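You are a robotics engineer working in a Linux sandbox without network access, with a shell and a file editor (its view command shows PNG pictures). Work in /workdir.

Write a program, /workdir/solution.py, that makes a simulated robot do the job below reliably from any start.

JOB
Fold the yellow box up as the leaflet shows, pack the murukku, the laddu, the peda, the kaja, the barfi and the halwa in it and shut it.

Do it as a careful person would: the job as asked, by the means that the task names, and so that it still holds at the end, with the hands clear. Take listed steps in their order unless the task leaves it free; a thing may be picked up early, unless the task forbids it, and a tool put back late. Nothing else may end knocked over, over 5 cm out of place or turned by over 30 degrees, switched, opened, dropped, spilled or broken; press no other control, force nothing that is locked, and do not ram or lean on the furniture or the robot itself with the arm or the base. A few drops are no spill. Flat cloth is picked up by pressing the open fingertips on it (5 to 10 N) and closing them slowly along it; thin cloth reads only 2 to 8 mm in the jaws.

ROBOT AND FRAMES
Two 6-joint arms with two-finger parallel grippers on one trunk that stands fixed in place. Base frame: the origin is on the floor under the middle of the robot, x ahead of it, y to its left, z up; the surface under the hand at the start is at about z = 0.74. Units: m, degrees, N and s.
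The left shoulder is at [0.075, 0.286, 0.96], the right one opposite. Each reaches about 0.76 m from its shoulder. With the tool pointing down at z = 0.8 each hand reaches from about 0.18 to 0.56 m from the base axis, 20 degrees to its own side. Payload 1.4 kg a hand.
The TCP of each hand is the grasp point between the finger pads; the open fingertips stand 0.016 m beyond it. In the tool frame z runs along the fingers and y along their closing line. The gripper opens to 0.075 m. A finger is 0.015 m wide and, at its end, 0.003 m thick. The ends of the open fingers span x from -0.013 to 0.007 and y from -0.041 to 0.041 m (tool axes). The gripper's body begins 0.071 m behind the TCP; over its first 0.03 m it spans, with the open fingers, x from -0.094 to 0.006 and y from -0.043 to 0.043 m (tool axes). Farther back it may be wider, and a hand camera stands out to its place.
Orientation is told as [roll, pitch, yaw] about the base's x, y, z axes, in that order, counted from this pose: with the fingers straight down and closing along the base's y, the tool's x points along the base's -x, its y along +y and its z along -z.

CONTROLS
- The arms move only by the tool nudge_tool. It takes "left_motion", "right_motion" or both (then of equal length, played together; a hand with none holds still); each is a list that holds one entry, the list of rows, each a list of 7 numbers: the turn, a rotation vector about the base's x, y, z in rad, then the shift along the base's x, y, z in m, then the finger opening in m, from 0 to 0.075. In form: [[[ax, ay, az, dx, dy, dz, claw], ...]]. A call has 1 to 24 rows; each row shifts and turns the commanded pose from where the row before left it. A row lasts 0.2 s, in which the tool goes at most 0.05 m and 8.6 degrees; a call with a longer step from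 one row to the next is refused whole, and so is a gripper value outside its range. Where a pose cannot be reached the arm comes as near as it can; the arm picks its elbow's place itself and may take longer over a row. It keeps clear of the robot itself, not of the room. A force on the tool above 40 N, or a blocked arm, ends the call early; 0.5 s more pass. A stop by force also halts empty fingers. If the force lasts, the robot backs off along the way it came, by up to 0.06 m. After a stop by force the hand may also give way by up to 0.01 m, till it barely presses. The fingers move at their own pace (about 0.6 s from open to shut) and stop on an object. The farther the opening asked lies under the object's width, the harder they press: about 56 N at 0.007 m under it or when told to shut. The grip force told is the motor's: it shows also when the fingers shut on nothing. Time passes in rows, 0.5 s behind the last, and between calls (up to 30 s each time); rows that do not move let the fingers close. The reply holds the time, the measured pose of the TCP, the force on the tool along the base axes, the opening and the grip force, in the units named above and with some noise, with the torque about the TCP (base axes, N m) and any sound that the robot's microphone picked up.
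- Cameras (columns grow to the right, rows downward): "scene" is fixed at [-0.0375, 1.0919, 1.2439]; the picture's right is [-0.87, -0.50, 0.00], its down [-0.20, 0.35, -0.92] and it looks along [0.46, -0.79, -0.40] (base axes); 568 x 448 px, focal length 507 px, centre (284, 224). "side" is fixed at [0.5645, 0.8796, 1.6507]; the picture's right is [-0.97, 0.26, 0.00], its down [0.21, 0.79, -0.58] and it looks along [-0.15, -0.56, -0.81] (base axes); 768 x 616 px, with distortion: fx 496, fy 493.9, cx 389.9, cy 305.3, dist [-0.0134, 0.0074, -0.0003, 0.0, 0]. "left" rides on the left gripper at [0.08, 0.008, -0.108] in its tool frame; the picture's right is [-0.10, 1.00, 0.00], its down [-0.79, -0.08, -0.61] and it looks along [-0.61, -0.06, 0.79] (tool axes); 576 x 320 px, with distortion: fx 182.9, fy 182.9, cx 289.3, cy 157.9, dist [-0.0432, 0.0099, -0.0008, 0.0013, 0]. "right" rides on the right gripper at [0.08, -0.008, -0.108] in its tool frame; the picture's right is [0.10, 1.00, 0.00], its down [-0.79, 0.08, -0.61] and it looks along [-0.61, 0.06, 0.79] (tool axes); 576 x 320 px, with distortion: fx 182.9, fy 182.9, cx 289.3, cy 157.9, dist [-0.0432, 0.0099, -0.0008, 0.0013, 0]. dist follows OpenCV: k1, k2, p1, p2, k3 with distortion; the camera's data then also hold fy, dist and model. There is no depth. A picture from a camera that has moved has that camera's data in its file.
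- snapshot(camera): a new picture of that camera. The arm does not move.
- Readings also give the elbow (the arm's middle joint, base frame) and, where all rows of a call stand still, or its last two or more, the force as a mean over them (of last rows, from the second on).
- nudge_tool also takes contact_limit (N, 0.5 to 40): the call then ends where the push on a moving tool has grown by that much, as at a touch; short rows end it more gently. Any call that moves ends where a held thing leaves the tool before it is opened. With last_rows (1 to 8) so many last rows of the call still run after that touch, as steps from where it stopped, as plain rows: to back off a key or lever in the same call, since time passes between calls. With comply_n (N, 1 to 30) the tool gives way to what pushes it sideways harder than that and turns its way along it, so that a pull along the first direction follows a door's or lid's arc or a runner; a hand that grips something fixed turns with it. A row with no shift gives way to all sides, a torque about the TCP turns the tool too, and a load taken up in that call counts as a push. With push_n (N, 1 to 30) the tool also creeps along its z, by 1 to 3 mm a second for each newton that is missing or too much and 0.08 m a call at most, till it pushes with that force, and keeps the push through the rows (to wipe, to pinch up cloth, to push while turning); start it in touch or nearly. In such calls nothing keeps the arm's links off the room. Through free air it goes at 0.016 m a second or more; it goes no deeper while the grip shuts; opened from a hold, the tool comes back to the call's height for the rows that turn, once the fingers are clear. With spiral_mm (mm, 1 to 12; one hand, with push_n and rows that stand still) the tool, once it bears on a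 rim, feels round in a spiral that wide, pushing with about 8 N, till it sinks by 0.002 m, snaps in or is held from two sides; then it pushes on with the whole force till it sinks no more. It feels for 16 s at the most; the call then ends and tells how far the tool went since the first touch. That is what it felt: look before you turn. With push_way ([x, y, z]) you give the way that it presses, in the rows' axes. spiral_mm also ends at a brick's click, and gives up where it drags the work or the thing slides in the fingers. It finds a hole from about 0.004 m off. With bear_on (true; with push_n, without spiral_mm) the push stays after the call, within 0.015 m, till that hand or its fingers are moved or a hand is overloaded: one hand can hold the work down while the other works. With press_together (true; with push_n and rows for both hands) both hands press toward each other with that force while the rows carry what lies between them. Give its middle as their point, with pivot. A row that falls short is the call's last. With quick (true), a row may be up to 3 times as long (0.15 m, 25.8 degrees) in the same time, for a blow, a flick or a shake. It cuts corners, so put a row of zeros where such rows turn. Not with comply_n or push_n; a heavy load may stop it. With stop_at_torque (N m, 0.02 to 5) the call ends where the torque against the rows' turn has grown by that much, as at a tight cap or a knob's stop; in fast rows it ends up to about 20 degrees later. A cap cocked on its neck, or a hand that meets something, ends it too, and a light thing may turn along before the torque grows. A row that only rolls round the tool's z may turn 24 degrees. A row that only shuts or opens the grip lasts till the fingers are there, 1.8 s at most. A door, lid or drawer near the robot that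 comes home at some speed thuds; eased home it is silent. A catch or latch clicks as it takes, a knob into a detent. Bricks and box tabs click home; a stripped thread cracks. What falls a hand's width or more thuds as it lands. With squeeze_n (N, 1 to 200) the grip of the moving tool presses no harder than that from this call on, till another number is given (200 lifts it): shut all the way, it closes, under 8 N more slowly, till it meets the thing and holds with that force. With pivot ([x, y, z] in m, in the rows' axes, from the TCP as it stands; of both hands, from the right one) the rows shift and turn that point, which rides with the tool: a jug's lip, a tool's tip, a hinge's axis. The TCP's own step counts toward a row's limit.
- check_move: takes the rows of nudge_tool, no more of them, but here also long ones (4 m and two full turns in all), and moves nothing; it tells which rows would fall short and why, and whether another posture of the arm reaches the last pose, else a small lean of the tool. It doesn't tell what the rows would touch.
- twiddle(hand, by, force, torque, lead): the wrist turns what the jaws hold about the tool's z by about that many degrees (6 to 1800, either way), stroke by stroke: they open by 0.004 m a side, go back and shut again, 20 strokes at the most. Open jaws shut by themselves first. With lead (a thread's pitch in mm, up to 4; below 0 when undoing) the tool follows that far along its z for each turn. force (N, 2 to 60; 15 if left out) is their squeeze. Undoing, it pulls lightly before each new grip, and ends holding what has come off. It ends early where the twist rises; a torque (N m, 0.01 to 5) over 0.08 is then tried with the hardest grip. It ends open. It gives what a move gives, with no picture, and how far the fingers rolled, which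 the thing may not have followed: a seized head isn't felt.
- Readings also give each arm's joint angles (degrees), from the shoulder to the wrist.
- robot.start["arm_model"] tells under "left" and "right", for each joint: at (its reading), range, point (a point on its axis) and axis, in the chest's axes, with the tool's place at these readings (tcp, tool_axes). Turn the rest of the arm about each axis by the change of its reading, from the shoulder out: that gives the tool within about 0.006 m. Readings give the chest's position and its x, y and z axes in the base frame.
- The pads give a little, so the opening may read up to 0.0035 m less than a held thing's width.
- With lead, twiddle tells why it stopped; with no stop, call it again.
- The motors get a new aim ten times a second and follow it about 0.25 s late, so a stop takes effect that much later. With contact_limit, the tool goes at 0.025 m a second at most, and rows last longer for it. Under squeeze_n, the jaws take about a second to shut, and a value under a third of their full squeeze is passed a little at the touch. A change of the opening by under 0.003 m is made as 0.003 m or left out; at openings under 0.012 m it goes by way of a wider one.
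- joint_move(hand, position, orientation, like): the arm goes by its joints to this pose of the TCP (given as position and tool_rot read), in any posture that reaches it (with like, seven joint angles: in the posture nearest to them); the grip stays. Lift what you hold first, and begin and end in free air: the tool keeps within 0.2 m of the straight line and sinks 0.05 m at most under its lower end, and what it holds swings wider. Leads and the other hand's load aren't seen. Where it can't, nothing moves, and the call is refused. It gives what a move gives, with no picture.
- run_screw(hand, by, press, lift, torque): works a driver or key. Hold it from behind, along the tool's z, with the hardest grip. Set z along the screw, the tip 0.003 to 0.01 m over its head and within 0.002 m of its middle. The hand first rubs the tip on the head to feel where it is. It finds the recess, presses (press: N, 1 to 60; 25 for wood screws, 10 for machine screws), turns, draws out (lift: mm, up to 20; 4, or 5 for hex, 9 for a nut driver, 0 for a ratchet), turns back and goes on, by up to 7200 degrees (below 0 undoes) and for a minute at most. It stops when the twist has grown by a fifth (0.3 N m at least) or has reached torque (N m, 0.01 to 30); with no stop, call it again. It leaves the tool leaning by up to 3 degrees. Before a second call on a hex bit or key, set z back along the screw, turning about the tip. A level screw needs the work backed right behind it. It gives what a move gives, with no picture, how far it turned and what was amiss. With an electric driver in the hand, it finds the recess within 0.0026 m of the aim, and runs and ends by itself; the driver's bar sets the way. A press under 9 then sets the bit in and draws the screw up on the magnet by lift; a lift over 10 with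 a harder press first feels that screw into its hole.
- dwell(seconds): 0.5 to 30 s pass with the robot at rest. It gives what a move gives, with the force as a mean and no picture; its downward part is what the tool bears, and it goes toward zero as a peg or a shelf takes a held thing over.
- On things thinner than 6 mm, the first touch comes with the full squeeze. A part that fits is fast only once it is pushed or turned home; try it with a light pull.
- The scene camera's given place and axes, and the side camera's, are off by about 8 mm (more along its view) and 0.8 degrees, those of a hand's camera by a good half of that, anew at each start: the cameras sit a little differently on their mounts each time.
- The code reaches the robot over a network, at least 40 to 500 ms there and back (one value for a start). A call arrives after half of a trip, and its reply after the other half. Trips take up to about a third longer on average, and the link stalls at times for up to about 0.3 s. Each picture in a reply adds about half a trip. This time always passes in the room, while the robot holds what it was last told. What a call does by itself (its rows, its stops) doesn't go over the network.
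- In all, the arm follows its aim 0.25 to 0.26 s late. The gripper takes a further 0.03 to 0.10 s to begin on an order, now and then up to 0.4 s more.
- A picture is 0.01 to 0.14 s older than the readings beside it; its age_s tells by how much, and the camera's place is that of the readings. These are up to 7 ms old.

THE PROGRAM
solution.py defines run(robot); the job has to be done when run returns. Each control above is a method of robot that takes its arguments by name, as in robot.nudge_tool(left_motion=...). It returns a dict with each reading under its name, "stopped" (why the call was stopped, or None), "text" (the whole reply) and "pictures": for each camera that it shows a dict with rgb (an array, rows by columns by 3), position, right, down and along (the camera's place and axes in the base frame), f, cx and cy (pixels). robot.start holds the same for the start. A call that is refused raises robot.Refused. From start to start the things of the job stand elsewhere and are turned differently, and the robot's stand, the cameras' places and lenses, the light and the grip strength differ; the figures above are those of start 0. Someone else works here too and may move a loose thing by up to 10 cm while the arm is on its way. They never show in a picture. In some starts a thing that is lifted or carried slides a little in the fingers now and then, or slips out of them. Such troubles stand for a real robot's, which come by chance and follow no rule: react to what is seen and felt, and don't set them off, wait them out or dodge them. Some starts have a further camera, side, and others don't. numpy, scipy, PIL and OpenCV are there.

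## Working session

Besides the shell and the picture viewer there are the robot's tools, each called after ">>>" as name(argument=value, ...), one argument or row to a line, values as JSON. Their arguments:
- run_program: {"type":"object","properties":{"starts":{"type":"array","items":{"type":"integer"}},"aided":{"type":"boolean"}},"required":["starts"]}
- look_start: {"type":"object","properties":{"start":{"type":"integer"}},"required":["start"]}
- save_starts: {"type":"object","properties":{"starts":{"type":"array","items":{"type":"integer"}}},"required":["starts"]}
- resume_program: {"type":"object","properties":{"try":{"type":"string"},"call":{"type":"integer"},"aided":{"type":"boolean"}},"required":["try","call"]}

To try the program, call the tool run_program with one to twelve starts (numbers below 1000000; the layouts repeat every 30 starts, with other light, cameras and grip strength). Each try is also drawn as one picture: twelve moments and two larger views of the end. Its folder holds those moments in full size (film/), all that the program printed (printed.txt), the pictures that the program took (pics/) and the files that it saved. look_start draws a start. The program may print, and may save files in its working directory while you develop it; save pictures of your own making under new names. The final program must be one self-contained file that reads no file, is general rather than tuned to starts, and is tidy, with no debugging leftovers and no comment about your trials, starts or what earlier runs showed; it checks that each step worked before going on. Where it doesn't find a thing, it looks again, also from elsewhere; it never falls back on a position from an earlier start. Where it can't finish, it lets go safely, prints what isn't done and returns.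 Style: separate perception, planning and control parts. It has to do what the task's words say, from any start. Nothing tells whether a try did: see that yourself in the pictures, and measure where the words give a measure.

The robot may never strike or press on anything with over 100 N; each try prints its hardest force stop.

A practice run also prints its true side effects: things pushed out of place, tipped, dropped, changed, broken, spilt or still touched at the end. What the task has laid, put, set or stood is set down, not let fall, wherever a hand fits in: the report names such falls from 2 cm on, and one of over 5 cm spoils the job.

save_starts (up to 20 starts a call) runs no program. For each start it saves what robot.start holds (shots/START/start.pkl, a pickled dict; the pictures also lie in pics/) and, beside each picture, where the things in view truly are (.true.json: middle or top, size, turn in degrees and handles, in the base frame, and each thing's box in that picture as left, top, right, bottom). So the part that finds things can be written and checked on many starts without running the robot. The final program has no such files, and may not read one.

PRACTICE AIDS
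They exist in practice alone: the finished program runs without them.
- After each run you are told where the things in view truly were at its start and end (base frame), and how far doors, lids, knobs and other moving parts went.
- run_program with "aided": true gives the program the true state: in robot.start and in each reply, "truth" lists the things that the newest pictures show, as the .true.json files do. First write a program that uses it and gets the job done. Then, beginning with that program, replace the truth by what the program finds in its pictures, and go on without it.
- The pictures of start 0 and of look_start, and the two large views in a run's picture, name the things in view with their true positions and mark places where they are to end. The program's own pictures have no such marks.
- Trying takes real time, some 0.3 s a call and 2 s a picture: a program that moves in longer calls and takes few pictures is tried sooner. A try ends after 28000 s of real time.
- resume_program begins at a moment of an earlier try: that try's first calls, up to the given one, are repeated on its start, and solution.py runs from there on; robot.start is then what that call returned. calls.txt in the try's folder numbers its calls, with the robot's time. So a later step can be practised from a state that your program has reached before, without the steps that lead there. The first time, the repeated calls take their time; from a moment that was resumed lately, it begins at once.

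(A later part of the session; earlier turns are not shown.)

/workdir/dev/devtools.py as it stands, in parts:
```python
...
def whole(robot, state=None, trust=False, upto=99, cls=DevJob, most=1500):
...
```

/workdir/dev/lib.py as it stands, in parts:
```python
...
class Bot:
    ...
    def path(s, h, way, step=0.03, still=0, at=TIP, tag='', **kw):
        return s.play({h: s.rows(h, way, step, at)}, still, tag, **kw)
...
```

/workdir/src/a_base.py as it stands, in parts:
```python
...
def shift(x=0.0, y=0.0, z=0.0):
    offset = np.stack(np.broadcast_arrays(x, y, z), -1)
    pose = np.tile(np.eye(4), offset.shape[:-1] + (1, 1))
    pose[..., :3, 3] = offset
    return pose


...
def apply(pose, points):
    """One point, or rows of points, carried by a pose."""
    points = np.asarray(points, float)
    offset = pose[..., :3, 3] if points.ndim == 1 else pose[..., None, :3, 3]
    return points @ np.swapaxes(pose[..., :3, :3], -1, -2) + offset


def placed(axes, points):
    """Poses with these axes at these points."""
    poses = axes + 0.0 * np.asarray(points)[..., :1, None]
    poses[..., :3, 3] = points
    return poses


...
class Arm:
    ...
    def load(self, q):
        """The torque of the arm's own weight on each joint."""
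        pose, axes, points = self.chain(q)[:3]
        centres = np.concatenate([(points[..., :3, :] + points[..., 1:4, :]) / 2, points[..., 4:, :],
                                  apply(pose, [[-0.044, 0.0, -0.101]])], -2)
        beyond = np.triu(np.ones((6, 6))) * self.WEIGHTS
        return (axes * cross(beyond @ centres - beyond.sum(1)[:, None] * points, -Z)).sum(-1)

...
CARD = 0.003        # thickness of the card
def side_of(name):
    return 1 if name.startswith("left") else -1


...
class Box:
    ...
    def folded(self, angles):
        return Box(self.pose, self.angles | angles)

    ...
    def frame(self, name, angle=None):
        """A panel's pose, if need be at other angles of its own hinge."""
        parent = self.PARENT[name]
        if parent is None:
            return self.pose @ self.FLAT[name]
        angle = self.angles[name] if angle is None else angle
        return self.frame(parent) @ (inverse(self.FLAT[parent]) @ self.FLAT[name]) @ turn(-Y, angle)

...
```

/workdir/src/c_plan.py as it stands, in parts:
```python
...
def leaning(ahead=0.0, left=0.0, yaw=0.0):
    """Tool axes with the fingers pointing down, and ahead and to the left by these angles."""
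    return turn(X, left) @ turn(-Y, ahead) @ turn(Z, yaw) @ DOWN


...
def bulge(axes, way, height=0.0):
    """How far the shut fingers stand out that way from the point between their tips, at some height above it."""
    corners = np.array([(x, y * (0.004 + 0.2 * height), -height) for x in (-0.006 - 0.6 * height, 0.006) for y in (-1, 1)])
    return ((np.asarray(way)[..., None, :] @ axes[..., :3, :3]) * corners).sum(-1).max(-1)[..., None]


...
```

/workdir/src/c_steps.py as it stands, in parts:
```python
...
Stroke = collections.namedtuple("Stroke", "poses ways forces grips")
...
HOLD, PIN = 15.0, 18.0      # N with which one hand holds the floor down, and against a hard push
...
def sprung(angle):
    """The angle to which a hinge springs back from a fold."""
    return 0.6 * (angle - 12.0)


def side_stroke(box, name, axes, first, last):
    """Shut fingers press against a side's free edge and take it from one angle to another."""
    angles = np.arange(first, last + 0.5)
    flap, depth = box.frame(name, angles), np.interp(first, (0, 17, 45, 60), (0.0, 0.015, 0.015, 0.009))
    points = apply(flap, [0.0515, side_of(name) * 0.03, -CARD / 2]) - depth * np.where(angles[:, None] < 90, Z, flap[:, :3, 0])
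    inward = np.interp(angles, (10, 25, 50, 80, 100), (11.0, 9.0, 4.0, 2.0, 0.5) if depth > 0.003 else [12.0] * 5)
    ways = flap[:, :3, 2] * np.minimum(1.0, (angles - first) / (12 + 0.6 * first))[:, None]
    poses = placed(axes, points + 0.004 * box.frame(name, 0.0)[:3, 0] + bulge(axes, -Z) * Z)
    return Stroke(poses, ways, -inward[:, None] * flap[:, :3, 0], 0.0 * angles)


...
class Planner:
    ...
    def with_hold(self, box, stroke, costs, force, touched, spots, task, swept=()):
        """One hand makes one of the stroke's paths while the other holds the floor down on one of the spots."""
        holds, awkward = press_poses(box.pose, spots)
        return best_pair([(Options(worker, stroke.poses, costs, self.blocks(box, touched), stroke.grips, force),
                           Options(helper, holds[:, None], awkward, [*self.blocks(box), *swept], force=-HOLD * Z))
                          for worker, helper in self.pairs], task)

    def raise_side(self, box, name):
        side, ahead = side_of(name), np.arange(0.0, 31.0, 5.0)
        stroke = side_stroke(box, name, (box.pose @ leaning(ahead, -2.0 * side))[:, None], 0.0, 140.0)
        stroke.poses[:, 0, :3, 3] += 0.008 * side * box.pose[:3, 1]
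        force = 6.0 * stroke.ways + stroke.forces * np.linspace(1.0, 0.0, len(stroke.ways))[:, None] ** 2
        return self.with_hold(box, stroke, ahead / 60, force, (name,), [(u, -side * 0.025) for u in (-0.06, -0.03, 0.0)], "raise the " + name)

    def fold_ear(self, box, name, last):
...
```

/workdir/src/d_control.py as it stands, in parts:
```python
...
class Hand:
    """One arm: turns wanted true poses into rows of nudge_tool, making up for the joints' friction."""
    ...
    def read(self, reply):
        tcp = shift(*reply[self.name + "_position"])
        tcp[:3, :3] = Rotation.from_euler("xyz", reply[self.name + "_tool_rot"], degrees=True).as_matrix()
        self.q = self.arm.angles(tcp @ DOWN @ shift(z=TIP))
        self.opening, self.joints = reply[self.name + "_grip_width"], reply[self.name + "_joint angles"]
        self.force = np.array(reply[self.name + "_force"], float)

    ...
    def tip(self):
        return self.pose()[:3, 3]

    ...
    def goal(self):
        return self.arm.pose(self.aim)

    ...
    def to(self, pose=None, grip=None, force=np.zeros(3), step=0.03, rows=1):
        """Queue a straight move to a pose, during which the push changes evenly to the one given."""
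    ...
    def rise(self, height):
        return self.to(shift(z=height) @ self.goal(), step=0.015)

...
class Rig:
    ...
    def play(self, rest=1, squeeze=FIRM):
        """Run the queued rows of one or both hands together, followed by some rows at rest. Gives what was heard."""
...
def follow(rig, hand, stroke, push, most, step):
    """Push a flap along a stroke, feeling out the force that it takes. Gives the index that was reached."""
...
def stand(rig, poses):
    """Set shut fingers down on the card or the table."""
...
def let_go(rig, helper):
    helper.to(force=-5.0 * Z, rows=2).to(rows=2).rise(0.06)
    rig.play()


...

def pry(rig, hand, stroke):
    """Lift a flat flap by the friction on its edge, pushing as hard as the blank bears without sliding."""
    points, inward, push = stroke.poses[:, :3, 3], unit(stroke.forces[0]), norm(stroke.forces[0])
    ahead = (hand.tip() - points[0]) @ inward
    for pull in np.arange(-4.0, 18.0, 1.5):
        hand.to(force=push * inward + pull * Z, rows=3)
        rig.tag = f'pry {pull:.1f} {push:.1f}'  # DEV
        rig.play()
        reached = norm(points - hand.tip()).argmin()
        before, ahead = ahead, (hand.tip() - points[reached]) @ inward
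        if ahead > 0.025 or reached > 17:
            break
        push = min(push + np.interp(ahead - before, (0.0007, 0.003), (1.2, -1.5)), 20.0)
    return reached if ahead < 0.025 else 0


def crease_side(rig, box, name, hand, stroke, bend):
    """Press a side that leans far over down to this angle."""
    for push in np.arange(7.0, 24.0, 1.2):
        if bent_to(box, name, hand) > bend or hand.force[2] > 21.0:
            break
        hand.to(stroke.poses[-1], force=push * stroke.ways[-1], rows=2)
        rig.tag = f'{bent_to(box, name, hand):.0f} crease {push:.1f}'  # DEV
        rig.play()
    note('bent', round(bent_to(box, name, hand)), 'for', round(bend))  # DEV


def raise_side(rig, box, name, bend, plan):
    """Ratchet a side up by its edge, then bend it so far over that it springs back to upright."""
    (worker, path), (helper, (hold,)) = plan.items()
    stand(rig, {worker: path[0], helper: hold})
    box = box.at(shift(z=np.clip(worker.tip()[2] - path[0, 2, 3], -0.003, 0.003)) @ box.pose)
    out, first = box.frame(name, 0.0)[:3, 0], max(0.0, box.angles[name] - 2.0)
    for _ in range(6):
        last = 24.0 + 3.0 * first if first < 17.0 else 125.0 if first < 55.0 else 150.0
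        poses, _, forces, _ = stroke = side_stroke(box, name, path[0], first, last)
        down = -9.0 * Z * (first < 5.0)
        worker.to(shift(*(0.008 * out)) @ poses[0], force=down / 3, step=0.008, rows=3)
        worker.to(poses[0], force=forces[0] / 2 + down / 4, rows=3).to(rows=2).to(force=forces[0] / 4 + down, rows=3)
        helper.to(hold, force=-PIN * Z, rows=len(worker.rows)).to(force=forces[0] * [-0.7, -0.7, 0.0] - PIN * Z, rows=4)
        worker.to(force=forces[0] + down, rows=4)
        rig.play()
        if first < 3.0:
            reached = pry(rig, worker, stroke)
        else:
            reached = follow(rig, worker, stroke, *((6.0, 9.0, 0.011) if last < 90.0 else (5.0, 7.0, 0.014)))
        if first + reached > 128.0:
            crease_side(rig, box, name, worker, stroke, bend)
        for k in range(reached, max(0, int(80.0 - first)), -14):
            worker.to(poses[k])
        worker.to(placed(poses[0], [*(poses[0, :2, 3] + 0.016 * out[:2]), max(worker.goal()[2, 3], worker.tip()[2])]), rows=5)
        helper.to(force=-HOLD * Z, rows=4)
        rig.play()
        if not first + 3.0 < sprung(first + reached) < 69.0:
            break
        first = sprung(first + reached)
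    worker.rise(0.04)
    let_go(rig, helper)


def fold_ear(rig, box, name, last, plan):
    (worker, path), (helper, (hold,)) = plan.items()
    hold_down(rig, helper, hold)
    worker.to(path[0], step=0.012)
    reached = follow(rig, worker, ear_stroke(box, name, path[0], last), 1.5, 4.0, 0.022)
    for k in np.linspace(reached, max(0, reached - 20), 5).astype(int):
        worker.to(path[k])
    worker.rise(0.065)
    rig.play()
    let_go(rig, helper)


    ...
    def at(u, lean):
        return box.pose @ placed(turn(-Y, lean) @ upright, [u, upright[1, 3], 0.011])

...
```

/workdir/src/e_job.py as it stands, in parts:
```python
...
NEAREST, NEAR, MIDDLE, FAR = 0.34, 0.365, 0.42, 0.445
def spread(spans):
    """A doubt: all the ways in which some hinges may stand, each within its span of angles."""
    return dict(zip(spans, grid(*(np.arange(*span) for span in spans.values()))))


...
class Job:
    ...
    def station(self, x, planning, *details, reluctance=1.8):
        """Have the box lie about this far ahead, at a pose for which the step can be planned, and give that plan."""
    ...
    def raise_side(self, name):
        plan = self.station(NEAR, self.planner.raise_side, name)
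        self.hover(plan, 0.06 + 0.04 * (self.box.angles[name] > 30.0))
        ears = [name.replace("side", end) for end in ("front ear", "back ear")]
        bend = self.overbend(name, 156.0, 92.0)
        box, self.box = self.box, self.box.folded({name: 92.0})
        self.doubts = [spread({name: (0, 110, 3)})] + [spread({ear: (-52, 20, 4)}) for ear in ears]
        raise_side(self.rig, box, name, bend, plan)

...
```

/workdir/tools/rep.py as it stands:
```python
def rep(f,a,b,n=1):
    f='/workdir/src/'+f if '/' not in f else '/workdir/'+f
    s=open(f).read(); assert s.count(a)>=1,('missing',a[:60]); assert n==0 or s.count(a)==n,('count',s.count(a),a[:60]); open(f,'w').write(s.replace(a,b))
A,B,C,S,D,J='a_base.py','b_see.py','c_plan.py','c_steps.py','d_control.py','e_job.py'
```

```bash
cd /workdir; cat dev/devtools.py; sed -n 1,110p src/c_plan.py
```

```text
import pickle, sys, time, os, traceback
np.set_printoptions(precision=1, suppress=True, linewidth=220, legacy='1.25')
KEY = {n: ''.join(w[0] for w in n.split()) for n in Box.PANELS}
def fmt(v, d=0): return ','.join(f'{x:.{d}f}'.replace('-0', '0') if abs(x) < .5 and d == 0 else f'{x:.{d}f}' for x in v)
def xyw(P): return np.array([P[0, 3] * 1000, P[1, 3] * 1000, bearing(*P[:2, 0])])
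class Spy:
    """wraps the robot: remembers truth, logs"""
    def __init__(s, robot):
        s.r = robot; s.start = robot.start; s.Refused = robot.Refused; s.T = {}; s.now = {}; s.n = 0; s.note(robot.start); s.out = open('log.txt', 'w'); s.last = robot.start; s.shown = {}; s.t0 = time.time()
    def note(s, r, keep=False):
        if 'truth' in r: s.now = (s.now if keep else {}) | {t['name'].replace('yellow box ', '').replace('lid wing', 'wing').replace('lid flap', 'tuck flap'): t for t in r['truth']}; s.T.update(s.now)
    def say(s, *a): print(*a, file=s.out, flush=True)
    def __getattr__(s, name):
        def call(**kw):
            r = getattr(s.r, name)(**kw); s.n += 1; s.note(r, name == 'snapshot')
            if 't' in r: s.last = r
            return r
        return call
    def pose(s):
        b = s.now.get('yellow box')
        if b: return shift(*b['centre'][:2], TABLE_Z) @ turn(Z, b['yaw'] + 90.0)
        f, k = s.now.get('left side'), s.now.get('right side')
        if f and k: f, k = np.array(f['pivot']), np.array(k['pivot']); return shift(*(f + k)[:2] / 2, TABLE_Z) @ turn(Z, bearing(*(f - k)[:2]) - 90)
    def angles(s):
        b = s.now.get('yellow box'); items = {}
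        if b: items['box'] = f"{b['centre'][0]*1000:.0f},{b['centre'][1]*1000:.0f},{b['yaw']+90:.0f}" + (f" t{b['tilt']}" if b['tilt'] else '')
        for n, t in sorted(s.now.items()):
            if 'now' in t: items[n] = f"{KEY.get(n, n)}={round(t['now'])}"
        out = [v for k, v in items.items() if s.shown.get(k, v[:v.find('=')] + '=0') != v]; s.shown.update(items)
        return '| ' + ' '.join(out)
class DevRig(Rig):
    tag = ''; job = None
    def play(s, rest=1, squeeze=FIRM):
        moving = [h for h in s.hands if h.rows]; tag = s.tag or sys._getframe(1).f_code.co_name; s.tag = ''
        try: heard = Rig.play(s, rest, squeeze)
        except Failure as e: s.robot.say(f'#{s.robot.n} STOP {tag}', str(e)[:200], s.robot.angles()); raise
        I = inverse(s.job.frame); txt = ''
        for h in moving:
            a, b = I @ h.goal(), I @ h.pose()
            txt += f" {h.name[0]} {fmt(a[:3,3]*1000)} e {fmt((b-a)[:3,3]*1000)} F {fmt(I[:3,:3]@h.force)}" + (f" g{h.opening*1000:.0f}" if h.opening > .001 else '')
        s.robot.say(f"#{s.robot.n} {tag}{txt}", s.robot.angles(), heard)
        return heard
    def view(s, hand, reply=None):
        reply = reply or s.robot.snapshot(camera=hand.name); v = Rig.view(s, hand, reply); p = dict(reply['pictures'][hand.name]); p['rgb'] = cv2.imencode('.png', p['rgb'])[1]
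        v.raw = (p, copy.copy(hand.arm), hand.way, hand.opening, s.other(hand).postures().true); return v
class DevJob(Job):
    gauge = frame = np.eye(4); trust = False
    def dump(s, kind, views, *more):
        pickle.dump(([v.raw for v in views], s.rig.robot.now, s.truth(), s.gauge, *more), open(f'{kind}{s.rig.robot.n:04d}.pkl', 'wb'))
    def truth(s):
        P = s.rig.robot.pose(); now = s.rig.robot.now
        return (None if P is None else s.gauge @ P), {n: now[n]['now'] for n in Box.PANELS if n in now and 'now' in now[n]}
    def take_views(s, targets, wish):
        s.seen = Job.take_views(s, targets, wish); return s.seen
    def survey(s):
        Job.survey(s); spy = s.rig.robot; s.frame = s.box.pose
        if 'yellow box' in spy.T:
            spy.now = dict(spy.T); s.gauge = s.box.pose @ inverse(spy.pose()); t = spy.T.get('pink tray')
            spy.say('LOOK box', fmt(xyw(s.box.pose)), 'gauge', fmt(xyw(s.box.pose) - xyw(spy.pose()), 1), 'tray', fmt(xyw(s.tray)), t and fmt((s.tray[:2, 3] - apply(s.gauge, t['centre'])[:2]) * 1000))
        s.save()
    def judge(s, views, found):
        spy = s.rig.robot; P, A = s.truth(); s.dump('look', views, (s.box.pose, s.box.angles), s.doubts); wide, due, shown = find_box.log
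        txt = f"#{spy.n} LOOK {'wide ' * wide}{shown.sum():.0f}/{due.sum():.0f}"
        if found:
            e = np.zeros(3) if P is None else xyw(inverse(P) @ found.pose); doubted = [n for d in s.doubts for n in d]
            txt += f" {fmt(xyw(found.pose))} e {fmt(e)} " + ' '.join(f"{KEY[n]}={a:.0f}" + (f"({a - A[n]:+.0f})" if n in A else '') for n, a in found.angles.items() if n in doubted or abs(a - A.get(n, a)) > 4 and n not in FRONT[1:])
            if not s.trust and (norm(e[:2]) > 6 or abs(e[2]) > 3 or any(abs(found.angles[n] - A[n]) > (14 if n in FRONT[1:] or 'wing' in n or 'tuck' in n else 8) for n in A)):
                txt += ' WRONG'; found = Box(found.pose if P is None else P, found.angles | A)
            s.frame = found.pose
        elif not s.trust and P is not None: txt += ' NONE'; found = Box(P, s.box.angles | A); s.frame = P
        spy.say(txt); return found
    def judge_glance(s, views):
        P, A = s.truth(); s.dump('glance', views, (s.box.pose, s.box.angles))
        s.rig.robot.say(f"#{s.rig.robot.n} {'glance' if s.wary else 'ALARM'}", fmt(box_has_moved.log), '' if P is None else 'true ' + fmt(xyw(inverse(P) @ s.box.pose)))
    def judge_sweets(s, found):
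        T = s.rig.robot.now; txt = ''
        if len(found) != 1: s.dump('sweets', s.seen, s.tray, s.sweets())
        for n, (d, p) in found.items():
            txt += f" {n[:3]} {d:.1f}"
            if n in T: txt += f" e {fmt((p[:2, 3] - apply(s.gauge, T[n]['centre'])[:2]) * 1000)}" + ('' if n in ROUND else f",{wrap(bearing(*p[:2, 0]) - T[n]['yaw'], 90 if n == 'barfi' else 180):.0f}")
        s.rig.robot.say(f"#{s.rig.robot.n} SWEETS" + txt)
    def look(s):
        Job.look(s); s.save()
    def attempt(s, act):
        def wrapped():
            try: act()
            except Failure as e: s.rig.robot.say(f'#{s.rig.robot.n} FAIL', str(e)[:120]); raise
        return Job.attempt(s, wrapped)
    def save(s):
        hands = [{k: v for k, v in h.__dict__.items() if k != 'arm'} | {'arm': h.arm.__dict__} for h in s.rig.hands]
        job = {k: v for k, v in s.__dict__.items() if k not in ('rig', 'planner', 'box', 'seen')}
        pickle.dump((s.rig.robot.n, hands, job, (s.box.pose, s.box.angles), [b.__dict__ for b in s.planner.fixed], s.rig.robot.T), open(f'state{s.rig.robot.n}.pkl', 'wb'))
import copyreg
copyreg.pickle(Arm, lambda a: (dict, (a.__dict__,)))
Arm.__copy__ = lambda a: dict(a.__dict__)
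def blank(cls, d): o = cls.__new__(cls); o.__dict__.update(d); return o
def setup(robot, state=None, cls=DevJob):
    global note
    spy = Spy(robot); note = lambda *a: a[0] != 'look' and spy.say('PLAN', *a)
    if not state: rig = DevRig(spy); job = cls(rig)
    else:
        spy.n, hands, fields, box, fixed, T = pickle.load(open('/workdir/runs/' + state, 'rb')); spy.T = T | spy.T
        rig = blank(DevRig, {'robot': spy, 'hands': [blank(Hand, h | {'arm': blank(Arm, h['arm'])}) for h in hands]})
        job = cls(rig); job.__dict__.update(fields); job.box = Box(*box); job.planner.furnish(job.tray); job.planner.fixed = [blank(Block, b) for b in fixed]
    rig.job = job; return job, rig
def whole(robot, state=None, trust=False, upto=99, cls=DevJob, most=1500):
    job, rig = setup(robot, state, cls); job.trust = trust; spy = rig.robot
    for task, act, goal in ([('find', job.survey, None)] * (not state) + job.steps()[:upto]):
        try: job.achieve(act, goal); spy.say(f"#{spy.n} DONE {task} t={spy.last['t']:.0f} real={time.time() - spy.t0:.0f} cpu={time.process_time():.0f}")
        except Failure as e: spy.say('GAVE UP', task, e); print('GAVE UP', task, e); rig.retreat(); break
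        except Exception: spy.say('CRASH', traceback.format_exc()[-700:]); print('CRASH', task); return job
        if spy.n > most: break
    with contextlib.suppress(Failure): rig.bring({h: h.parked() for h in rig.hands}, job.planner.blocks(job.box))
    return job
# ======================================================================== planning

class Failure(Exception):
    """A step did not work."""


class Block:
    """An obstacle: the space between two corners in some frame."""

    def __init__(self, pose, low, high):
        self.half = (np.array(high) - low) / 2
        self.into = inverse(pose @ shift(*(low + self.half)))

    def gaps(self, balls):
        beyond = np.abs(apply(self.into, balls[..., :3])) - self.half
        return norm(np.maximum(beyond, 0.0)) + np.minimum(beyond.max(-1), 0.0) - balls[..., 3]


def panel_block(box, name):
    return Block(box.frame(name), [*Box.OUTLINE[name].min(0), -CARD / 2], [*Box.OUTLINE[name].max(0), CARD / 2])


def panel_blocks(box, without=()):
    return [panel_block(box, name) for name in Box.PANELS if name not in without and box.corners(name)[..., 2].max() > TABLE_Z + 0.01]


STAND = Block(np.eye(4), [-0.4, -0.6, 0.84], [0.16, 0.6, 0.89])
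# Balls (x, y, z, radius) that cover one finger and the rest of a hand, from the point between the fingertips.
FINGER = np.array([(0, 2, -3, 3), (-4, 3, -14, 6), (-2, 5, -30, 6), (-18, 5, -30, 6), (-3, 8, -50, 8), (-22, 8, -50, 8),
                   (-40, 6, -50, 7), (-6, 10, -72, 11), (-33, 10, -72, 11), (-60, 8, -72, 9), (-84, 4, -76, 6)]) / 1000
PALM = np.array([(x, y, -97, 14) for x in (-76, -44, -10) for y in (-29, 0, 29)]
                + [(-44, 0, z, 31) for z in (-125, -155, -185, -215)]
                + [(-82, 0, -118, 16), (10, 0, -132, 9), (35, 0, -132, 9), (60, 0, -132, 9), (88, 0, -134, 20)]) / 1000


def gripper_balls(opening):
    finger = FINGER + np.multiply.outer(opening, [[0.0, 0.5, 0.0, 0.0]])
    return np.concatenate([finger, finger * [1, -1, 1, 1], np.broadcast_to(PALM, finger.shape[:-2] + PALM.shape)], -2)


def arm_balls(arm, q, opening, mount=np.eye(4)):
    """Balls that cover a hand and its arm."""
    pose, _, points, links = arm.chain(q)
    gripper = gripper_balls(np.broadcast_to(opening, q.shape[:-1]))
    parts = np.linspace(0.0, 1.0, 6)[:, None]
    centres = [apply(pose, gripper[..., :3]), apply(links[..., 3, :, :], arm.points[4] + [[0, 0, 0.026], [-0.04, 0, 0.026]]),
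               points[..., 3:4, :] * (1 - parts) + points[..., 2:3, :] * parts,
               points[..., 2:3, :] * (1 - parts) + points[..., 1:2, :] * parts]
    centres = apply(mount, np.concatenate(centres, -2))
    radii = np.r_[FINGER[:, 3], FINGER[:, 3], PALM[:, 3], 0.037, 0.03, [0.04] * 6, [0.044] * 6]
    return np.concatenate([centres, np.broadcast_to(radii[:, None], centres.shape[:-1] + (1,))], -1)


def ball_gaps(balls, others):
    """Distance from each ball to the nearest of the others."""
    others = others.reshape(-1, 4)
    nearest = (cdist(balls.reshape(-1, 4)[:, :3], others[:, :3]) - others[:, 3]).min(1)
    return nearest.reshape(balls.shape[:-1]) - balls[..., 3]


class Postures:
    """A batch of postures of one arm, both as it truly stands and as the robot takes it to be commanded."""

    def __init__(self, arm, q, opening=0.0, force=np.zeros(3)):
        command = q + arm.give(q, force)
        self.true = arm_balls(arm, q + arm.errors[:6], opening, arm.mount(arm.errors))
        self.told = arm_balls(arm, command, opening)
        self.room = np.minimum(np.minimum(arm.room(q), arm.room(command)), np.minimum(q[..., 2] - 24.0, q[..., 1] + 60.0))

    def slack(self, blocks):
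        """Free space in m round each posture. A degree to a joint's limit counts as a millimetre."""
        hand = self.told[..., :-12, :]
        own = norm(hand[..., None, :3] - self.told[..., None, -5:, :3]) - hand[..., 3:] - 0.036
        gaps = [(self.room[..., None] - 3.0) / 1000, own.min(-1), STAND.gaps(hand) - 0.012,
                STAND.gaps(self.true[..., :-12, :]), np.where(self.true[..., 3] > 0.0065, self.true[..., 2] - self.true[..., 3] - TABLE_Z, 1.0)]
        return functools.reduce(np.minimum, [gap.min(-1) for gap in gaps + [block.gaps(self.true) for block in blocks]])

    def slack_to(self, other):
        return np.minimum(ball_gaps(self.true, other.true), ball_gaps(self.told, other.told) - 0.005).min(-1)

    def __getitem__(self, which):
        part = copy.copy(self)
        part.true, part.told, part.room = self.true[which], self.told[which], self.room[which]
        return part


def leaning(ahead=0.0, left=0.0, yaw=0.0):
    """Tool axes with the fingers pointing down, and ahead and to the left by these angles."""
    return turn(X, left) @ turn(-Y, ahead) @ turn(Z, yaw) @ DOWN


def tilted(pose, angle):
    """The box's pose when it is tilted back over the foot of its front wall."""
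    return pose @ shift(-0.088) @ turn(-Y, angle) @ shift(0.088)


def merit(slack, enough=0.015):
    return np.where(slack > 0.0, np.sqrt(np.clip(slack / enough, 0.0, 1.0)), -np.inf)


def bulge(axes, way, height=0.0):
    """How far the shut fingers stand out that way from the point between their tips, at some height above it."""
    corners = np.array([(x, y * (0.004 + 0.2 * height), -height) for x in (-0.006 - 0.6 * height, 0.006) for y in (-1, 1)])
    return ((np.asarray(way)[..., None, :] @ axes[..., :3, :3]) * corners).sum(-1).max(-1)[..., None]


class Options:
    """Ways in which a hand could do one thing: paths of poses, rated by the free space round them."""

    def __init__(self, hand, paths, costs, blocks, opening=0.0, force=np.zeros(3), keep=150):
```

```bash
cd /workdir; python3 - <<'E'
import json,glob
seen={}
for f in glob.glob('shots/0/pics/*.true.json'):
    d=json.load(open(f))
    for t in (d if isinstance(d,list) else d.get('things',d)):
        seen[t['name']]=t
for n,t in seen.items():
    if 'right' in n or n=='yellow box' or 'table' in n: print(t)
print(list(seen))
E
sed -n 110,215p src/c_plan.py
```

```text
{'name': 'yellow box', 'centre': [0.322, 0.145, 0.741], 'size': [0.193, 0.173, 0.003], 'yaw': -96.0, 'tilt': 0, 'foot_top_z': [0.74, 0.743], 'box': [271, 46, 379, 133]}
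{'name': 'yellow box right side', 'centre': [0.309, 0.023, 0.741], 'moves': 'turns', 'axis': [-0.99, 0.1, 0.0], 'pivot': [0.312, 0.049, 0.741], 'now': 0.0, 'shut_open': [90.0, 0.0], 'box': [244, 51, 278, 133]}
{'name': 'yellow box right front ear', 'centre': [0.197, 0.035, 0.741], 'handles': [[0.175, 0.041, 0.741]], 'moves': 'turns', 'axis': [0.1, 0.99, 0.0], 'pivot': [0.226, 0.031, 0.741], 'now': -0.0, 'shut_open': [90.0, 0.0], 'box': [241, 11, 270, 53]}
{'name': 'yellow box right back ear', 'centre': [0.42, 0.012, 0.741], 'handles': [[0.443, 0.014, 0.741]], 'moves': 'turns', 'axis': [-0.1, -0.99, 0.0], 'pivot': [0.392, 0.014, 0.741], 'now': 0.0, 'shut_open': [90.0, 0.0], 'box': [257, 132, 278, 153]}
['yellow box', 'murukku', 'yellow box inside', 'laddu', 'peda', 'kaja', 'barfi', 'halwa', 'yellow box right side', 'pink tray', 'yellow box right front ear', 'yellow box front wall', 'yellow box wall top', 'yellow box inner wall', 'yellow box right back ear', 'dishcloth']
    def __init__(self, hand, paths, costs, blocks, opening=0.0, force=np.zeros(3), keep=150):
        count = paths.shape[1]
        some = np.arange(count) if count < 20 else np.linspace(0, count - 1, 9).round().astype(int)
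        q = hand.arm.solve(paths[:, some])
        reached = np.flatnonzero(hand.arm.room(q).min(1) > 3.0)
        postures = Postures(hand.arm, q[reached], np.broadcast_to(opening, count)[some], np.broadcast_to(force, (count, 3))[some])
        scores = merit(postures.slack(blocks).min(1)) - costs[reached]
        order = np.argsort(-scores)[:min(keep, np.isfinite(scores).sum())]
        self.hand, self.numbers, self.scores, self.postures = hand, reached[order], scores[order], postures[order]
        self.paths = paths[self.numbers]
        if os.environ.get('OPT'): print(hand.name, 'paths', len(paths), np.isfinite(costs).sum(), 'reached', len(reached), np.isfinite(costs[reached]).sum(), 'free', len(order), (postures.slack(blocks)[postures.slack(blocks).min(1).argmax()] * 1000).round() if len(reached) else q[hand.arm.room(q).min(1).argmax()][[0, -1]], file=sys.stdout)  # DEV


def best_one(choices, task):
    """The path that rates best among these options, under its hand."""
    best = max(choices, key=lambda options: options.scores.max(initial=-np.inf))
    if not len(best.scores):
        raise Failure("no hand has room to " + task)
    note(task, best.hand.name[0], best.numbers[0], round(best.scores[0], 2))  # DEV
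    return {best.hand: best.paths[0]}


def best_pair(choices, task):
    """Of pairs of options for the two hands, the two paths that go best together, each under its hand."""
    best, top = None, -np.inf
    for first, second in choices:
        for k, score in enumerate(first.scores[:25] if len(second.scores) else ()):
            if score + second.scores[0] + 1.0 <= top:
                break
            totals = score + second.scores + merit(second.postures.slack_to(first.postures[k]).min(1), 0.025)
            if totals.max() > top:
                best, top = ((first, k), (second, totals.argmax())), totals.max()
    if best is None:
        raise Failure("the hands have no room to " + task)
    note(task, *[f'{o.hand.name[0]}{o.numbers[k]}:{o.scores[k]:.2f}' for o, k in best], f'gap {best[0][0].postures[best[0][1]].slack_to(best[1][0].postures[best[1][1]]).min() * 1000:.0f}')  # DEV
    return {options.hand: options.paths[k] for options, k in best}


def press_poses(pose, spots):
    """Poses of shut fingers that stand on these spots of the flat card, and how awkward each is."""
    ahead, left, yaw = grid((0, 15, 30, 42), (-40, -27, -14, 0, 14, 27, 40), (-100, -65, -30, 0, 30, 65, 100))
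    axes = (pose @ leaning(ahead, left, yaw))[:, None]
    points = apply(pose, np.c_[spots, np.full(len(spots), CARD)])
    poses = placed(axes, points + bulge(axes, -Z) * Z).reshape(-1, 4, 4)
    return poses, 0.8 * (1.0 + poses[:, 2, 2]) + np.repeat(np.abs(yaw), len(spots)) / 2000


def pinch_poses(spots, ways):
    """In a panel's frame, poses of jaws round it: their tips at one of the spots and pointing one of the ways."""
    spot, way, flip = grid(range(len(spots)), ways, (0, 180))
    r, t = np.array(spots)[spot.astype(int)].T
    return shift(r, t) @ turn(Z, way) @ turn(Y, 90.0) @ turn(Z, 90.0 + flip)


def route(arm, start, goal, opening, blocks, other, margin):
    """Joint angles of a free way from start to goal, or None."""
    def raised(q, heights):
        return arm.solve(shift(z=heights) @ arm.pose(q))

    def slack(q):
        postures = Postures(arm, q, opening)
        return np.minimum(postures.slack(blocks), postures.slack_to(other))

    if Postures(arm, goal, opening).slack_to(other) < margin:
        return None
    heights = grid((0.0, 0.04, 0.09, 0.15), (0.0, 0.04, 0.09, 0.15))
    corners = np.stack([raised(start, heights[0]), raised(goal, heights[1])], 1)
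    detours = np.tile(corners, (8, 1, 1)) + np.random.default_rng(0).normal(0.0, 15.0, (8 * len(corners), 1, 6))
    parts = np.linspace(0.0, 1.0, 10)[:, None]
    for vias in (corners, detours):
        ways = np.concatenate([np.broadcast_to(start, vias[:, :1].shape), vias, np.broadcast_to(goal, vias[:, :1].shape)], 1)
        q = (ways[:, :-1, None] * (1 - parts) + ways[:, 1:, None] * parts).reshape(len(ways), -1, 6)
        ends = [slack(end) - 0.003 + 0.0007 * norm(q - end) for end in (start, goal)]
        spare = (slack(q) - np.minimum(0.012, np.minimum(*ends))).min(1)
        score = np.where(spare > margin / 3 - 0.006, 10000 * np.minimum(spare, 0.002) - norm(np.diff(ways, axis=1)).sum(1), -np.inf)
        if np.isfinite(score.max()):
            return ways[score.argmax(), 1:]
    return None


def plan_moves(hands, goals, blocks):
    """Stages of free ways that take hands to their goals: together, one after the other, or with one making way first."""
    def swept(hand, way):
        corners = np.vstack([hand.aim, way])
        return Postures(hand.arm, np.linspace(corners[:-1], corners[1:], 6).reshape(-1, 6), WIDE)

    moves = list(goals.items())
    orders = [moves, moves[::-1]]
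    orders += [[(hand, hand.parked())] + order for order in orders for hand in hands if hand is not order[0][0] and not hand.holding()]
    for margin, order in itertools.product((0.015, 0.0), orders):
        at, stages = {hand: hand.aim for hand in hands}, []
        for hand, pose in order:
            other = hands[hand is hands[0]]
            way = route(hand.arm, at[hand], hand.arm.solve(pose), max(hand.grip, hand.opening), blocks,
                        Postures(other.arm, at[other], other.opening), margin)
            if way is None:
                break
            at[hand] = way[-1]
            stages.append((hand, way))
        else:
            together = len(stages) == 2 and swept(*stages[0]).slack_to(swept(*stages[1])).min() > 0.015
            return [dict(stages)] if together else [dict([stage]) for stage in stages]
    raise Failure("no free way for the hands")


note = lambda *a: None  # DEV
```

View /workdir/start0/pics/000_side.png

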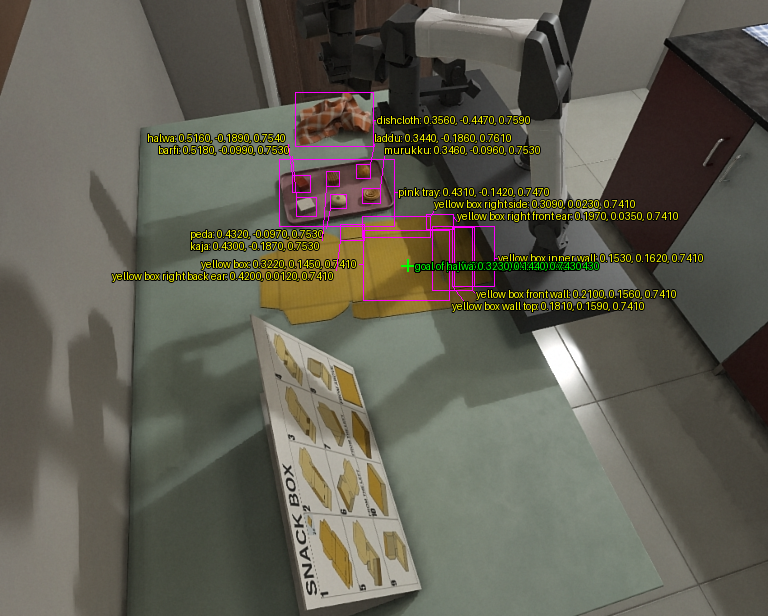

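```bash
cd /workdir
python3 - <<'E'
exec(open('/workdir/tools/rep.py').read())
rep(S,'''def side_stroke(box, name, axes, first, last):
    """Shut fingers press against a side's free edge and take it from one angle to another."""
    angles = np.arange(first, last + 0.5)
    flap, depth = box.frame(name, angles), np.interp(first, (0, 17, 45, 60), (0.0, 0.015, 0.015, 0.009))
    points = apply(flap, [0.0515, side_of(name) * 0.03, -CARD / 2]) - depth * np.where(angles[:, None] < 90, Z, flap[:, :3, 0])
''','''def pry_stroke(box, name, axes):
    """Shut fingers press against the long edge of a flat side's front ear and take it up a little."""
    angles, out = np.arange(0.0, 44.5), box.frame(name, 0.0)[:3, 0]
    ear = box.folded({name: np.minimum(angles / 3, 4.0)}).frame(name.replace("side", "front ear"), angles)
    points = apply(ear, [0.031, -side_of(name) * 0.05, -CARD / 2])
    return Stroke(placed(axes, points + 0.004 * out + bulge(axes, -Z) * Z), ear[:, :3, 2], np.tile(-11.0 * out, (len(angles), 1)), 0.0 * angles)


def side_stroke(box, name, axes, first, last):
    """Shut fingers press against a side's free edge and take it from one angle to another.

    They hold only if they reach below the edge, so a flat side is taken by the root of its raised ear.
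    """
    angles = np.arange(first, last + 0.5)
    flap, depth = box.frame(name, angles), np.interp(first, (0, 17, 45, 60), (0.0, 0.015, 0.015, 0.009))
    points = (apply(flap, [0.0515, side_of(name) * (0.092 if first < 3.0 else 0.06), -CARD / 2])
              - depth * np.where(angles[:, None] < 90, Z, flap[:, :3, 0]))
''')
rep(S,'''        stroke = side_stroke(box, name, (box.pose @ leaning(ahead, -2.0 * side))[:, None], 0.0, 140.0)
        stroke.poses[:, 0, :3, 3] += 0.008 * side * box.pose[:3, 1]
        force = 6.0 * stroke.ways + stroke.forces * np.linspace(1.0, 0.0, len(stroke.ways))[:, None] ** 2
        return self.with_hold(box, stroke, ahead / 60, force, (name,), [(u, -side * 0.025) for u in (-0.06, -0.03, 0.0)], "raise the " + name)
''','''        axes = (box.pose @ leaning(ahead, -2.0 * side))[:, None]
        stroke = side_stroke(box, name, axes, 3.0, 140.0)
        stroke.poses[:, 0] = shift(*(0.009 * side * box.pose[:3, 1])) @ pry_stroke(box, name, axes).poses[:, 0]
        force = 6.0 * stroke.ways + stroke.forces * np.linspace(1.0, 0.0, len(stroke.ways))[:, None] ** 2
        return self.with_hold(box, stroke, ahead / 60, force, (name,), [(u, -side * 0.022) for u in (-0.095, -0.075)], "raise the " + name)
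''')
s=open(D).read()
a=s.index('def pry(rig'); b=s.index('def crease_side')
s=s[:a]+s[b:]
a=s.index('def raise_side'); b=s.index('def fold_ear')
s=s[:a]+'''def raise_side(rig, box, name, bend, plan):
    """Ratchet a side up by its edge, then bend it so far over that it springs back to upright."""
    (worker, path), (helper, (hold,)) = plan.items()
    stand(rig, {worker: path[0], helper: hold})
    box = box.at(shift(z=np.clip(worker.tip()[2] - path[0, 2, 3], -0.003, 0.003)) @ box.pose)
    out, first = box.frame(name, 0.0)[:3, 0], max(0.0, box.angles[name] - 2.0)

    def take_edge(stroke, *feel):
        pose, force, down = stroke.poses[0], stroke.forces[0], -8.0 * Z * (first < 5.0)
        worker.to(shift(*(0.008 * out)) @ pose, force=down / 3, step=0.008, rows=3)
        worker.to(pose, force=force / 2 + down / 4, rows=3).to(rows=2).to(force=force / 4 + down, rows=3)
        helper.to(hold, force=-PIN * Z, rows=len(worker.rows)).to(force=force * [-0.7, -0.7, 0.0] - PIN * Z, rows=4)
        worker.to(force=force + down / 2, rows=4)
        rig.play()
        return follow(rig, worker, stroke, *feel)

    def leave_edge(stroke):
        pose = stroke.poses[0]
        worker.to(placed(pose, [*(pose[:2, 3] + 0.016 * out[:2]), max(worker.goal()[2, 3], worker.tip()[2])]), rows=5)
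        helper.to(force=-HOLD * Z, rows=4)
        rig.play()

    if first < 3.0 and box.angles[name.replace("side", "front ear")] < 12.0:
        stroke = pry_stroke(box, name, path[0])
        take_edge(stroke, 2.0, 6.0, 0.011)
        leave_edge(stroke)
    for _ in range(6):
        last = 30.0 + 2.7 * first if first < 17.0 else 125.0 if first < 55.0 else 150.0
        stroke = side_stroke(box, name, path[0], first, last)
        reached = take_edge(stroke, *((5.5, 9.0, 0.01) if last < 90.0 else (5.0, 7.0, 0.014)))
        if first + reached > 128.0:
            crease_side(rig, box, name, worker, stroke, bend)
        for k in range(reached, max(0, int(80.0 - first)), -14):
            worker.to(stroke.poses[k])
        leave_edge(stroke)
        if not first + 3.0 < sprung(first + reached) < 69.0:
            break
        first = sprung(first + reached)
    worker.rise(0.04)
    let_go(rig, helper)


'''+s[b:]
open(D,'w').write(s)
rep(J,'plan = self.station(NEAR, self.planner.raise_side, name)','plan = self.station(MIDDLE, self.planner.raise_side, name)')
rep(J,'spread({ear: (-52, 20, 4)})','spread({ear: (-52, 34, 4)})')
E
cat tools/exp.sh; cat tools/dry.py
```

```text
#!/bin/bash
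# exp.sh < body : builds a dev solution.py
cd /workdir; cat > dev/exp.py; cat src/[a-e]_*.py dev/devtools.py dev/exp.py > solution.py; python3 -c "exec(compile(open('solution.py').read(),'solution.py','exec'))"
"""dry run against a perfect fake robot: dry.py start..."""
import sys,os,pickle,glob,time
os.environ['OMP_NUM_THREADS']=os.environ['OPENBLAS_NUM_THREADS']='1'
sys.path.insert(0,'/workdir/tools'); from rect import truth
for f in sorted(glob.glob('/workdir/src/[a-e]_*.py'))+['/workdir/dev/devtools.py']: exec(compile(open(f).read(),f,'exec'))
class Fake:
    Refused=RuntimeError
    def __init__(f,s): f.start=pickle.load(open(f'/workdir/shots/{s}/start.pkl','rb')); f.s=s; f.t=0
    def nudge_tool(f,**kw):
        f.t+=.5+.2*len((kw.get('left_motion') or kw.get('right_motion'))[0]); return {'stopped':None,'t':f.t,'fake':1,'heard':'click click'*(kw['squeeze_n']==50)}
_read=Hand.read
def rd(h,r):
    if 'fake' in r: h.q=h.aim; h.opening=max(h.grip,getattr(h,'thing',0))
    else: _read(h,r)
Hand.read=rd; Hand.learn_drag=lambda h:None; Hand.pose=Hand.goal
DevRig.view=lambda s,h,r=None:None
_pick,_put=pick,put
def pick(rig,h,p): h.thing=.035; _pick(rig,h,p)
def put(rig,h,p): _put(rig,h,p); h.thing=0
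find_sweets=lambda v,t,known:{n:(1,p) for n,p in known.items()}
class DryJob(DevJob):
    def survey(s):
        T=truth(s.rig.robot.r.s); b=T['yellow box']; box=Box(shift(*b['centre'][:2],.74)@turn(Z,b['yaw']+90))
        S=[n for n in SWEETS if n in T]; t=T.get('pink tray'); G={n:((k//2-1)*.085,.045-.09*(k%2)) for k,n in enumerate(SWEETS)}
        tray=shift(*t['centre'][:2],.74)@turn(Z,wrap(t['yaw']+90,180)) if t else shift(*np.mean([np.array(T[n]['centre'][:2])-G[n] for n in S],0),.74)
        s.loose={n:shift(*T[n]['centre'][:2],TRAY_Z)@turn(Z,T[n].get('yaw',90)) if n in T else tray@shift(*G[n],.004)@turn(Z,90) for n in SWEETS}
        g=globals(); g['find_blank']=lambda v,b:(box,1.); g['find_tray']=lambda v:tray; g['find_leaflet']=lambda v,b:(tray[0,3]+.04,tray[1,3]+.52)
        g['find_box']=lambda v,b,d:b; g['box_has_moved']=lambda v,b:False; Job.survey(s)
    def judge(s,v,f): s.frame=f.pose; s.rig.robot.say('LOOK',fmt(xyw(f.pose))); return f
    judge_glance=judge_sweets=lambda s,v:None
    save=lambda s:None
if __name__=='__main__':
    for s in map(int,sys.argv[1:]):
        os.makedirs(f'/tmp/dry/{s}',exist_ok=True); os.chdir(f'/tmp/dry/{s}'); t=time.time(); F=Fake(s); job=whole(F,cls=DryJob); L=open('log.txt').read().splitlines()
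        print(s,'calls',job.rig.robot.n,'t',round(F.t),'cpu',round(time.time()-t),' '.join(dict.fromkeys(l[5:] for l in L if l.startswith('LOOK'))),flush=True)Traceback (most recent call last):
  File "<stdin>", line 35, in <module>
FileNotFoundError: [Errno 2] No such file or directory: 'd_control.py'
```

```bash
cd /workdir; cat tools/rep.py; cat >> tools/rep.py <<'E'

def cut(f, start, end, new=''):
    """replace from the text `start` up to (not including) `end`"""
    p='/workdir/src/'+f; s=open(p).read(); a=s.index(start); b=s.index(end,a+1) if end else len(s); open(p,'w').write(s[:a]+new+s[b:])
E
python3 - <<'E'
exec(open('/workdir/tools/rep.py').read())
cut(D,'def pry(rig','def crease_side')
cut(D,'def raise_side','def fold_ear','''def raise_side(rig, box, name, bend, plan):
    """Ratchet a side up by its edge, then bend it so far over that it springs back to upright."""
    (worker, path), (helper, (hold,)) = plan.items()
    stand(rig, {worker: path[0], helper: hold})
    box = box.at(shift(z=np.clip(worker.tip()[2] - path[0, 2, 3], -0.003, 0.003)) @ box.pose)
    out, first = box.frame(name, 0.0)[:3, 0], max(0.0, box.angles[name] - 2.0)

    def take_edge(stroke, *feel):
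        pose, force, down = stroke.poses[0], stroke.forces[0], -8.0 * Z * (first < 5.0)
        worker.to(shift(*(0.008 * out)) @ pose, force=down / 3, step=0.008, rows=3)
        worker.to(pose, force=force / 2 + down / 4, rows=3).to(rows=2).to(force=force / 4 + down, rows=3)
        helper.to(hold, force=-PIN * Z, rows=len(worker.rows)).to(force=force * [-0.7, -0.7, 0.0] - PIN * Z, rows=4)
        worker.to(force=force + down / 2, rows=4)
        rig.play()
        return follow(rig, worker, stroke, *feel)

    def leave_edge(stroke):
        pose = stroke.poses[0]
        worker.to(placed(pose, [*(pose[:2, 3] + 0.016 * out[:2]), max(worker.goal()[2, 3], worker.tip()[2])]), rows=5)
        helper.to(force=-HOLD * Z, rows=4)
        rig.play()

    if first < 3.0 and box.angles[name.replace("side", "front ear")] < 12.0:
        stroke = pry_stroke(box, name, path[0])
        take_edge(stroke, 2.0, 6.0, 0.011)
        leave_edge(stroke)
    for _ in range(6):
        last = 30.0 + 2.7 * first if first < 17.0 else 125.0 if first < 55.0 else 150.0
        stroke = side_stroke(box, name, path[0], first, last)
        reached = take_edge(stroke, *((5.5, 9.0, 0.01) if last < 90.0 else (5.0, 7.0, 0.014)))
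        if first + reached > 128.0:
            crease_side(rig, box, name, worker, stroke, bend)
        for k in range(reached, max(0, int(80.0 - first)), -14):
            worker.to(stroke.poses[k])
        leave_edge(stroke)
        if not first + 3.0 < sprung(first + reached) < 69.0:
            break
        first = sprung(first + reached)
    worker.rise(0.04)
    let_go(rig, helper)


''')
rep(J,'plan = self.station(NEAR, self.planner.raise_side, name)','plan = self.station(MIDDLE, self.planner.raise_side, name)')
rep(J,'spread({ear: (-52, 20, 4)})','spread({ear: (-52, 34, 4)})')
s=open('tools/dry.py').read()
s=s.replace("_read=Hand.read","    def joint_move(f,**kw): return {'stopped':None,'t':f.t,'fake':1,'text':''}\n    dwell=joint_move\n_read=Hand.read")
s=s.replace("job=whole(F,cls=DryJob)","job=whole(F,cls=DryJob,upto=int(os.environ.get('U',99)))")
open('tools/dry.py','w').write(s)
E
(U=2 python3 tools/dry.py 0 2 & U=2 python3 tools/dry.py 1 9; wait); grep -h -E "PLAN (raise|slide)|FAIL|GAVE|CRASH|Error" /tmp/dry/{0,1,2}/log.txt
```

```text
def rep(f,a,b,n=1):
    f='/workdir/src/'+f if '/' not in f else '/workdir/'+f
    s=open(f).read(); assert s.count(a)>=1,('missing',a[:60]); assert n==0 or s.count(a)==n,('count',s.count(a),a[:60]); open(f,'w').write(s.replace(a,b))
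A,B,C,S,D,J='a_base.py','b_see.py','c_plan.py','c_steps.py','d_control.py','e_job.py'
1 calls 132 t 256 cpu 7 420,252,10 420,236,0
0 calls 125 t 235 cpu 7 420,136,0
2 calls 118 t 212 cpu 5 440,181,-1
9 calls 125 t 229 cpu 6 420,140,0
PLAN raise the right side r0:0.66 l135:0.93 gap 37
PLAN slide the box l0:1.00 r1:0.98 gap 133
PLAN raise the right side r0:0.66 l135:0.93 gap 37
PLAN raise the left side l0:1.00 r61:0.96 gap 25
PLAN raise the right side r5:-0.09 l37:0.96 gap 23
PLAN slide the box l0:0.98 r14:0.92 gap 102
PLAN raise the right side r5:-0.09 l37:0.96 gap 23
PLAN raise the left side l0:1.00 r159:0.93 gap 27
PLAN slide the box l0:1.00 r0:0.78 gap 68
PLAN raise the left side l0:1.00 r159:0.93 gap 27
PLAN raise the right side r2:0.74 l36:0.96 gap 28
PLAN raise the left side l0:1.00 r61:0.96 gap 24
```

```bash
cd /workdir; tools/exp.sh <<'E'
def run(robot): whole(robot, upto=2, most=260)
E
```

```text
(no output)
```

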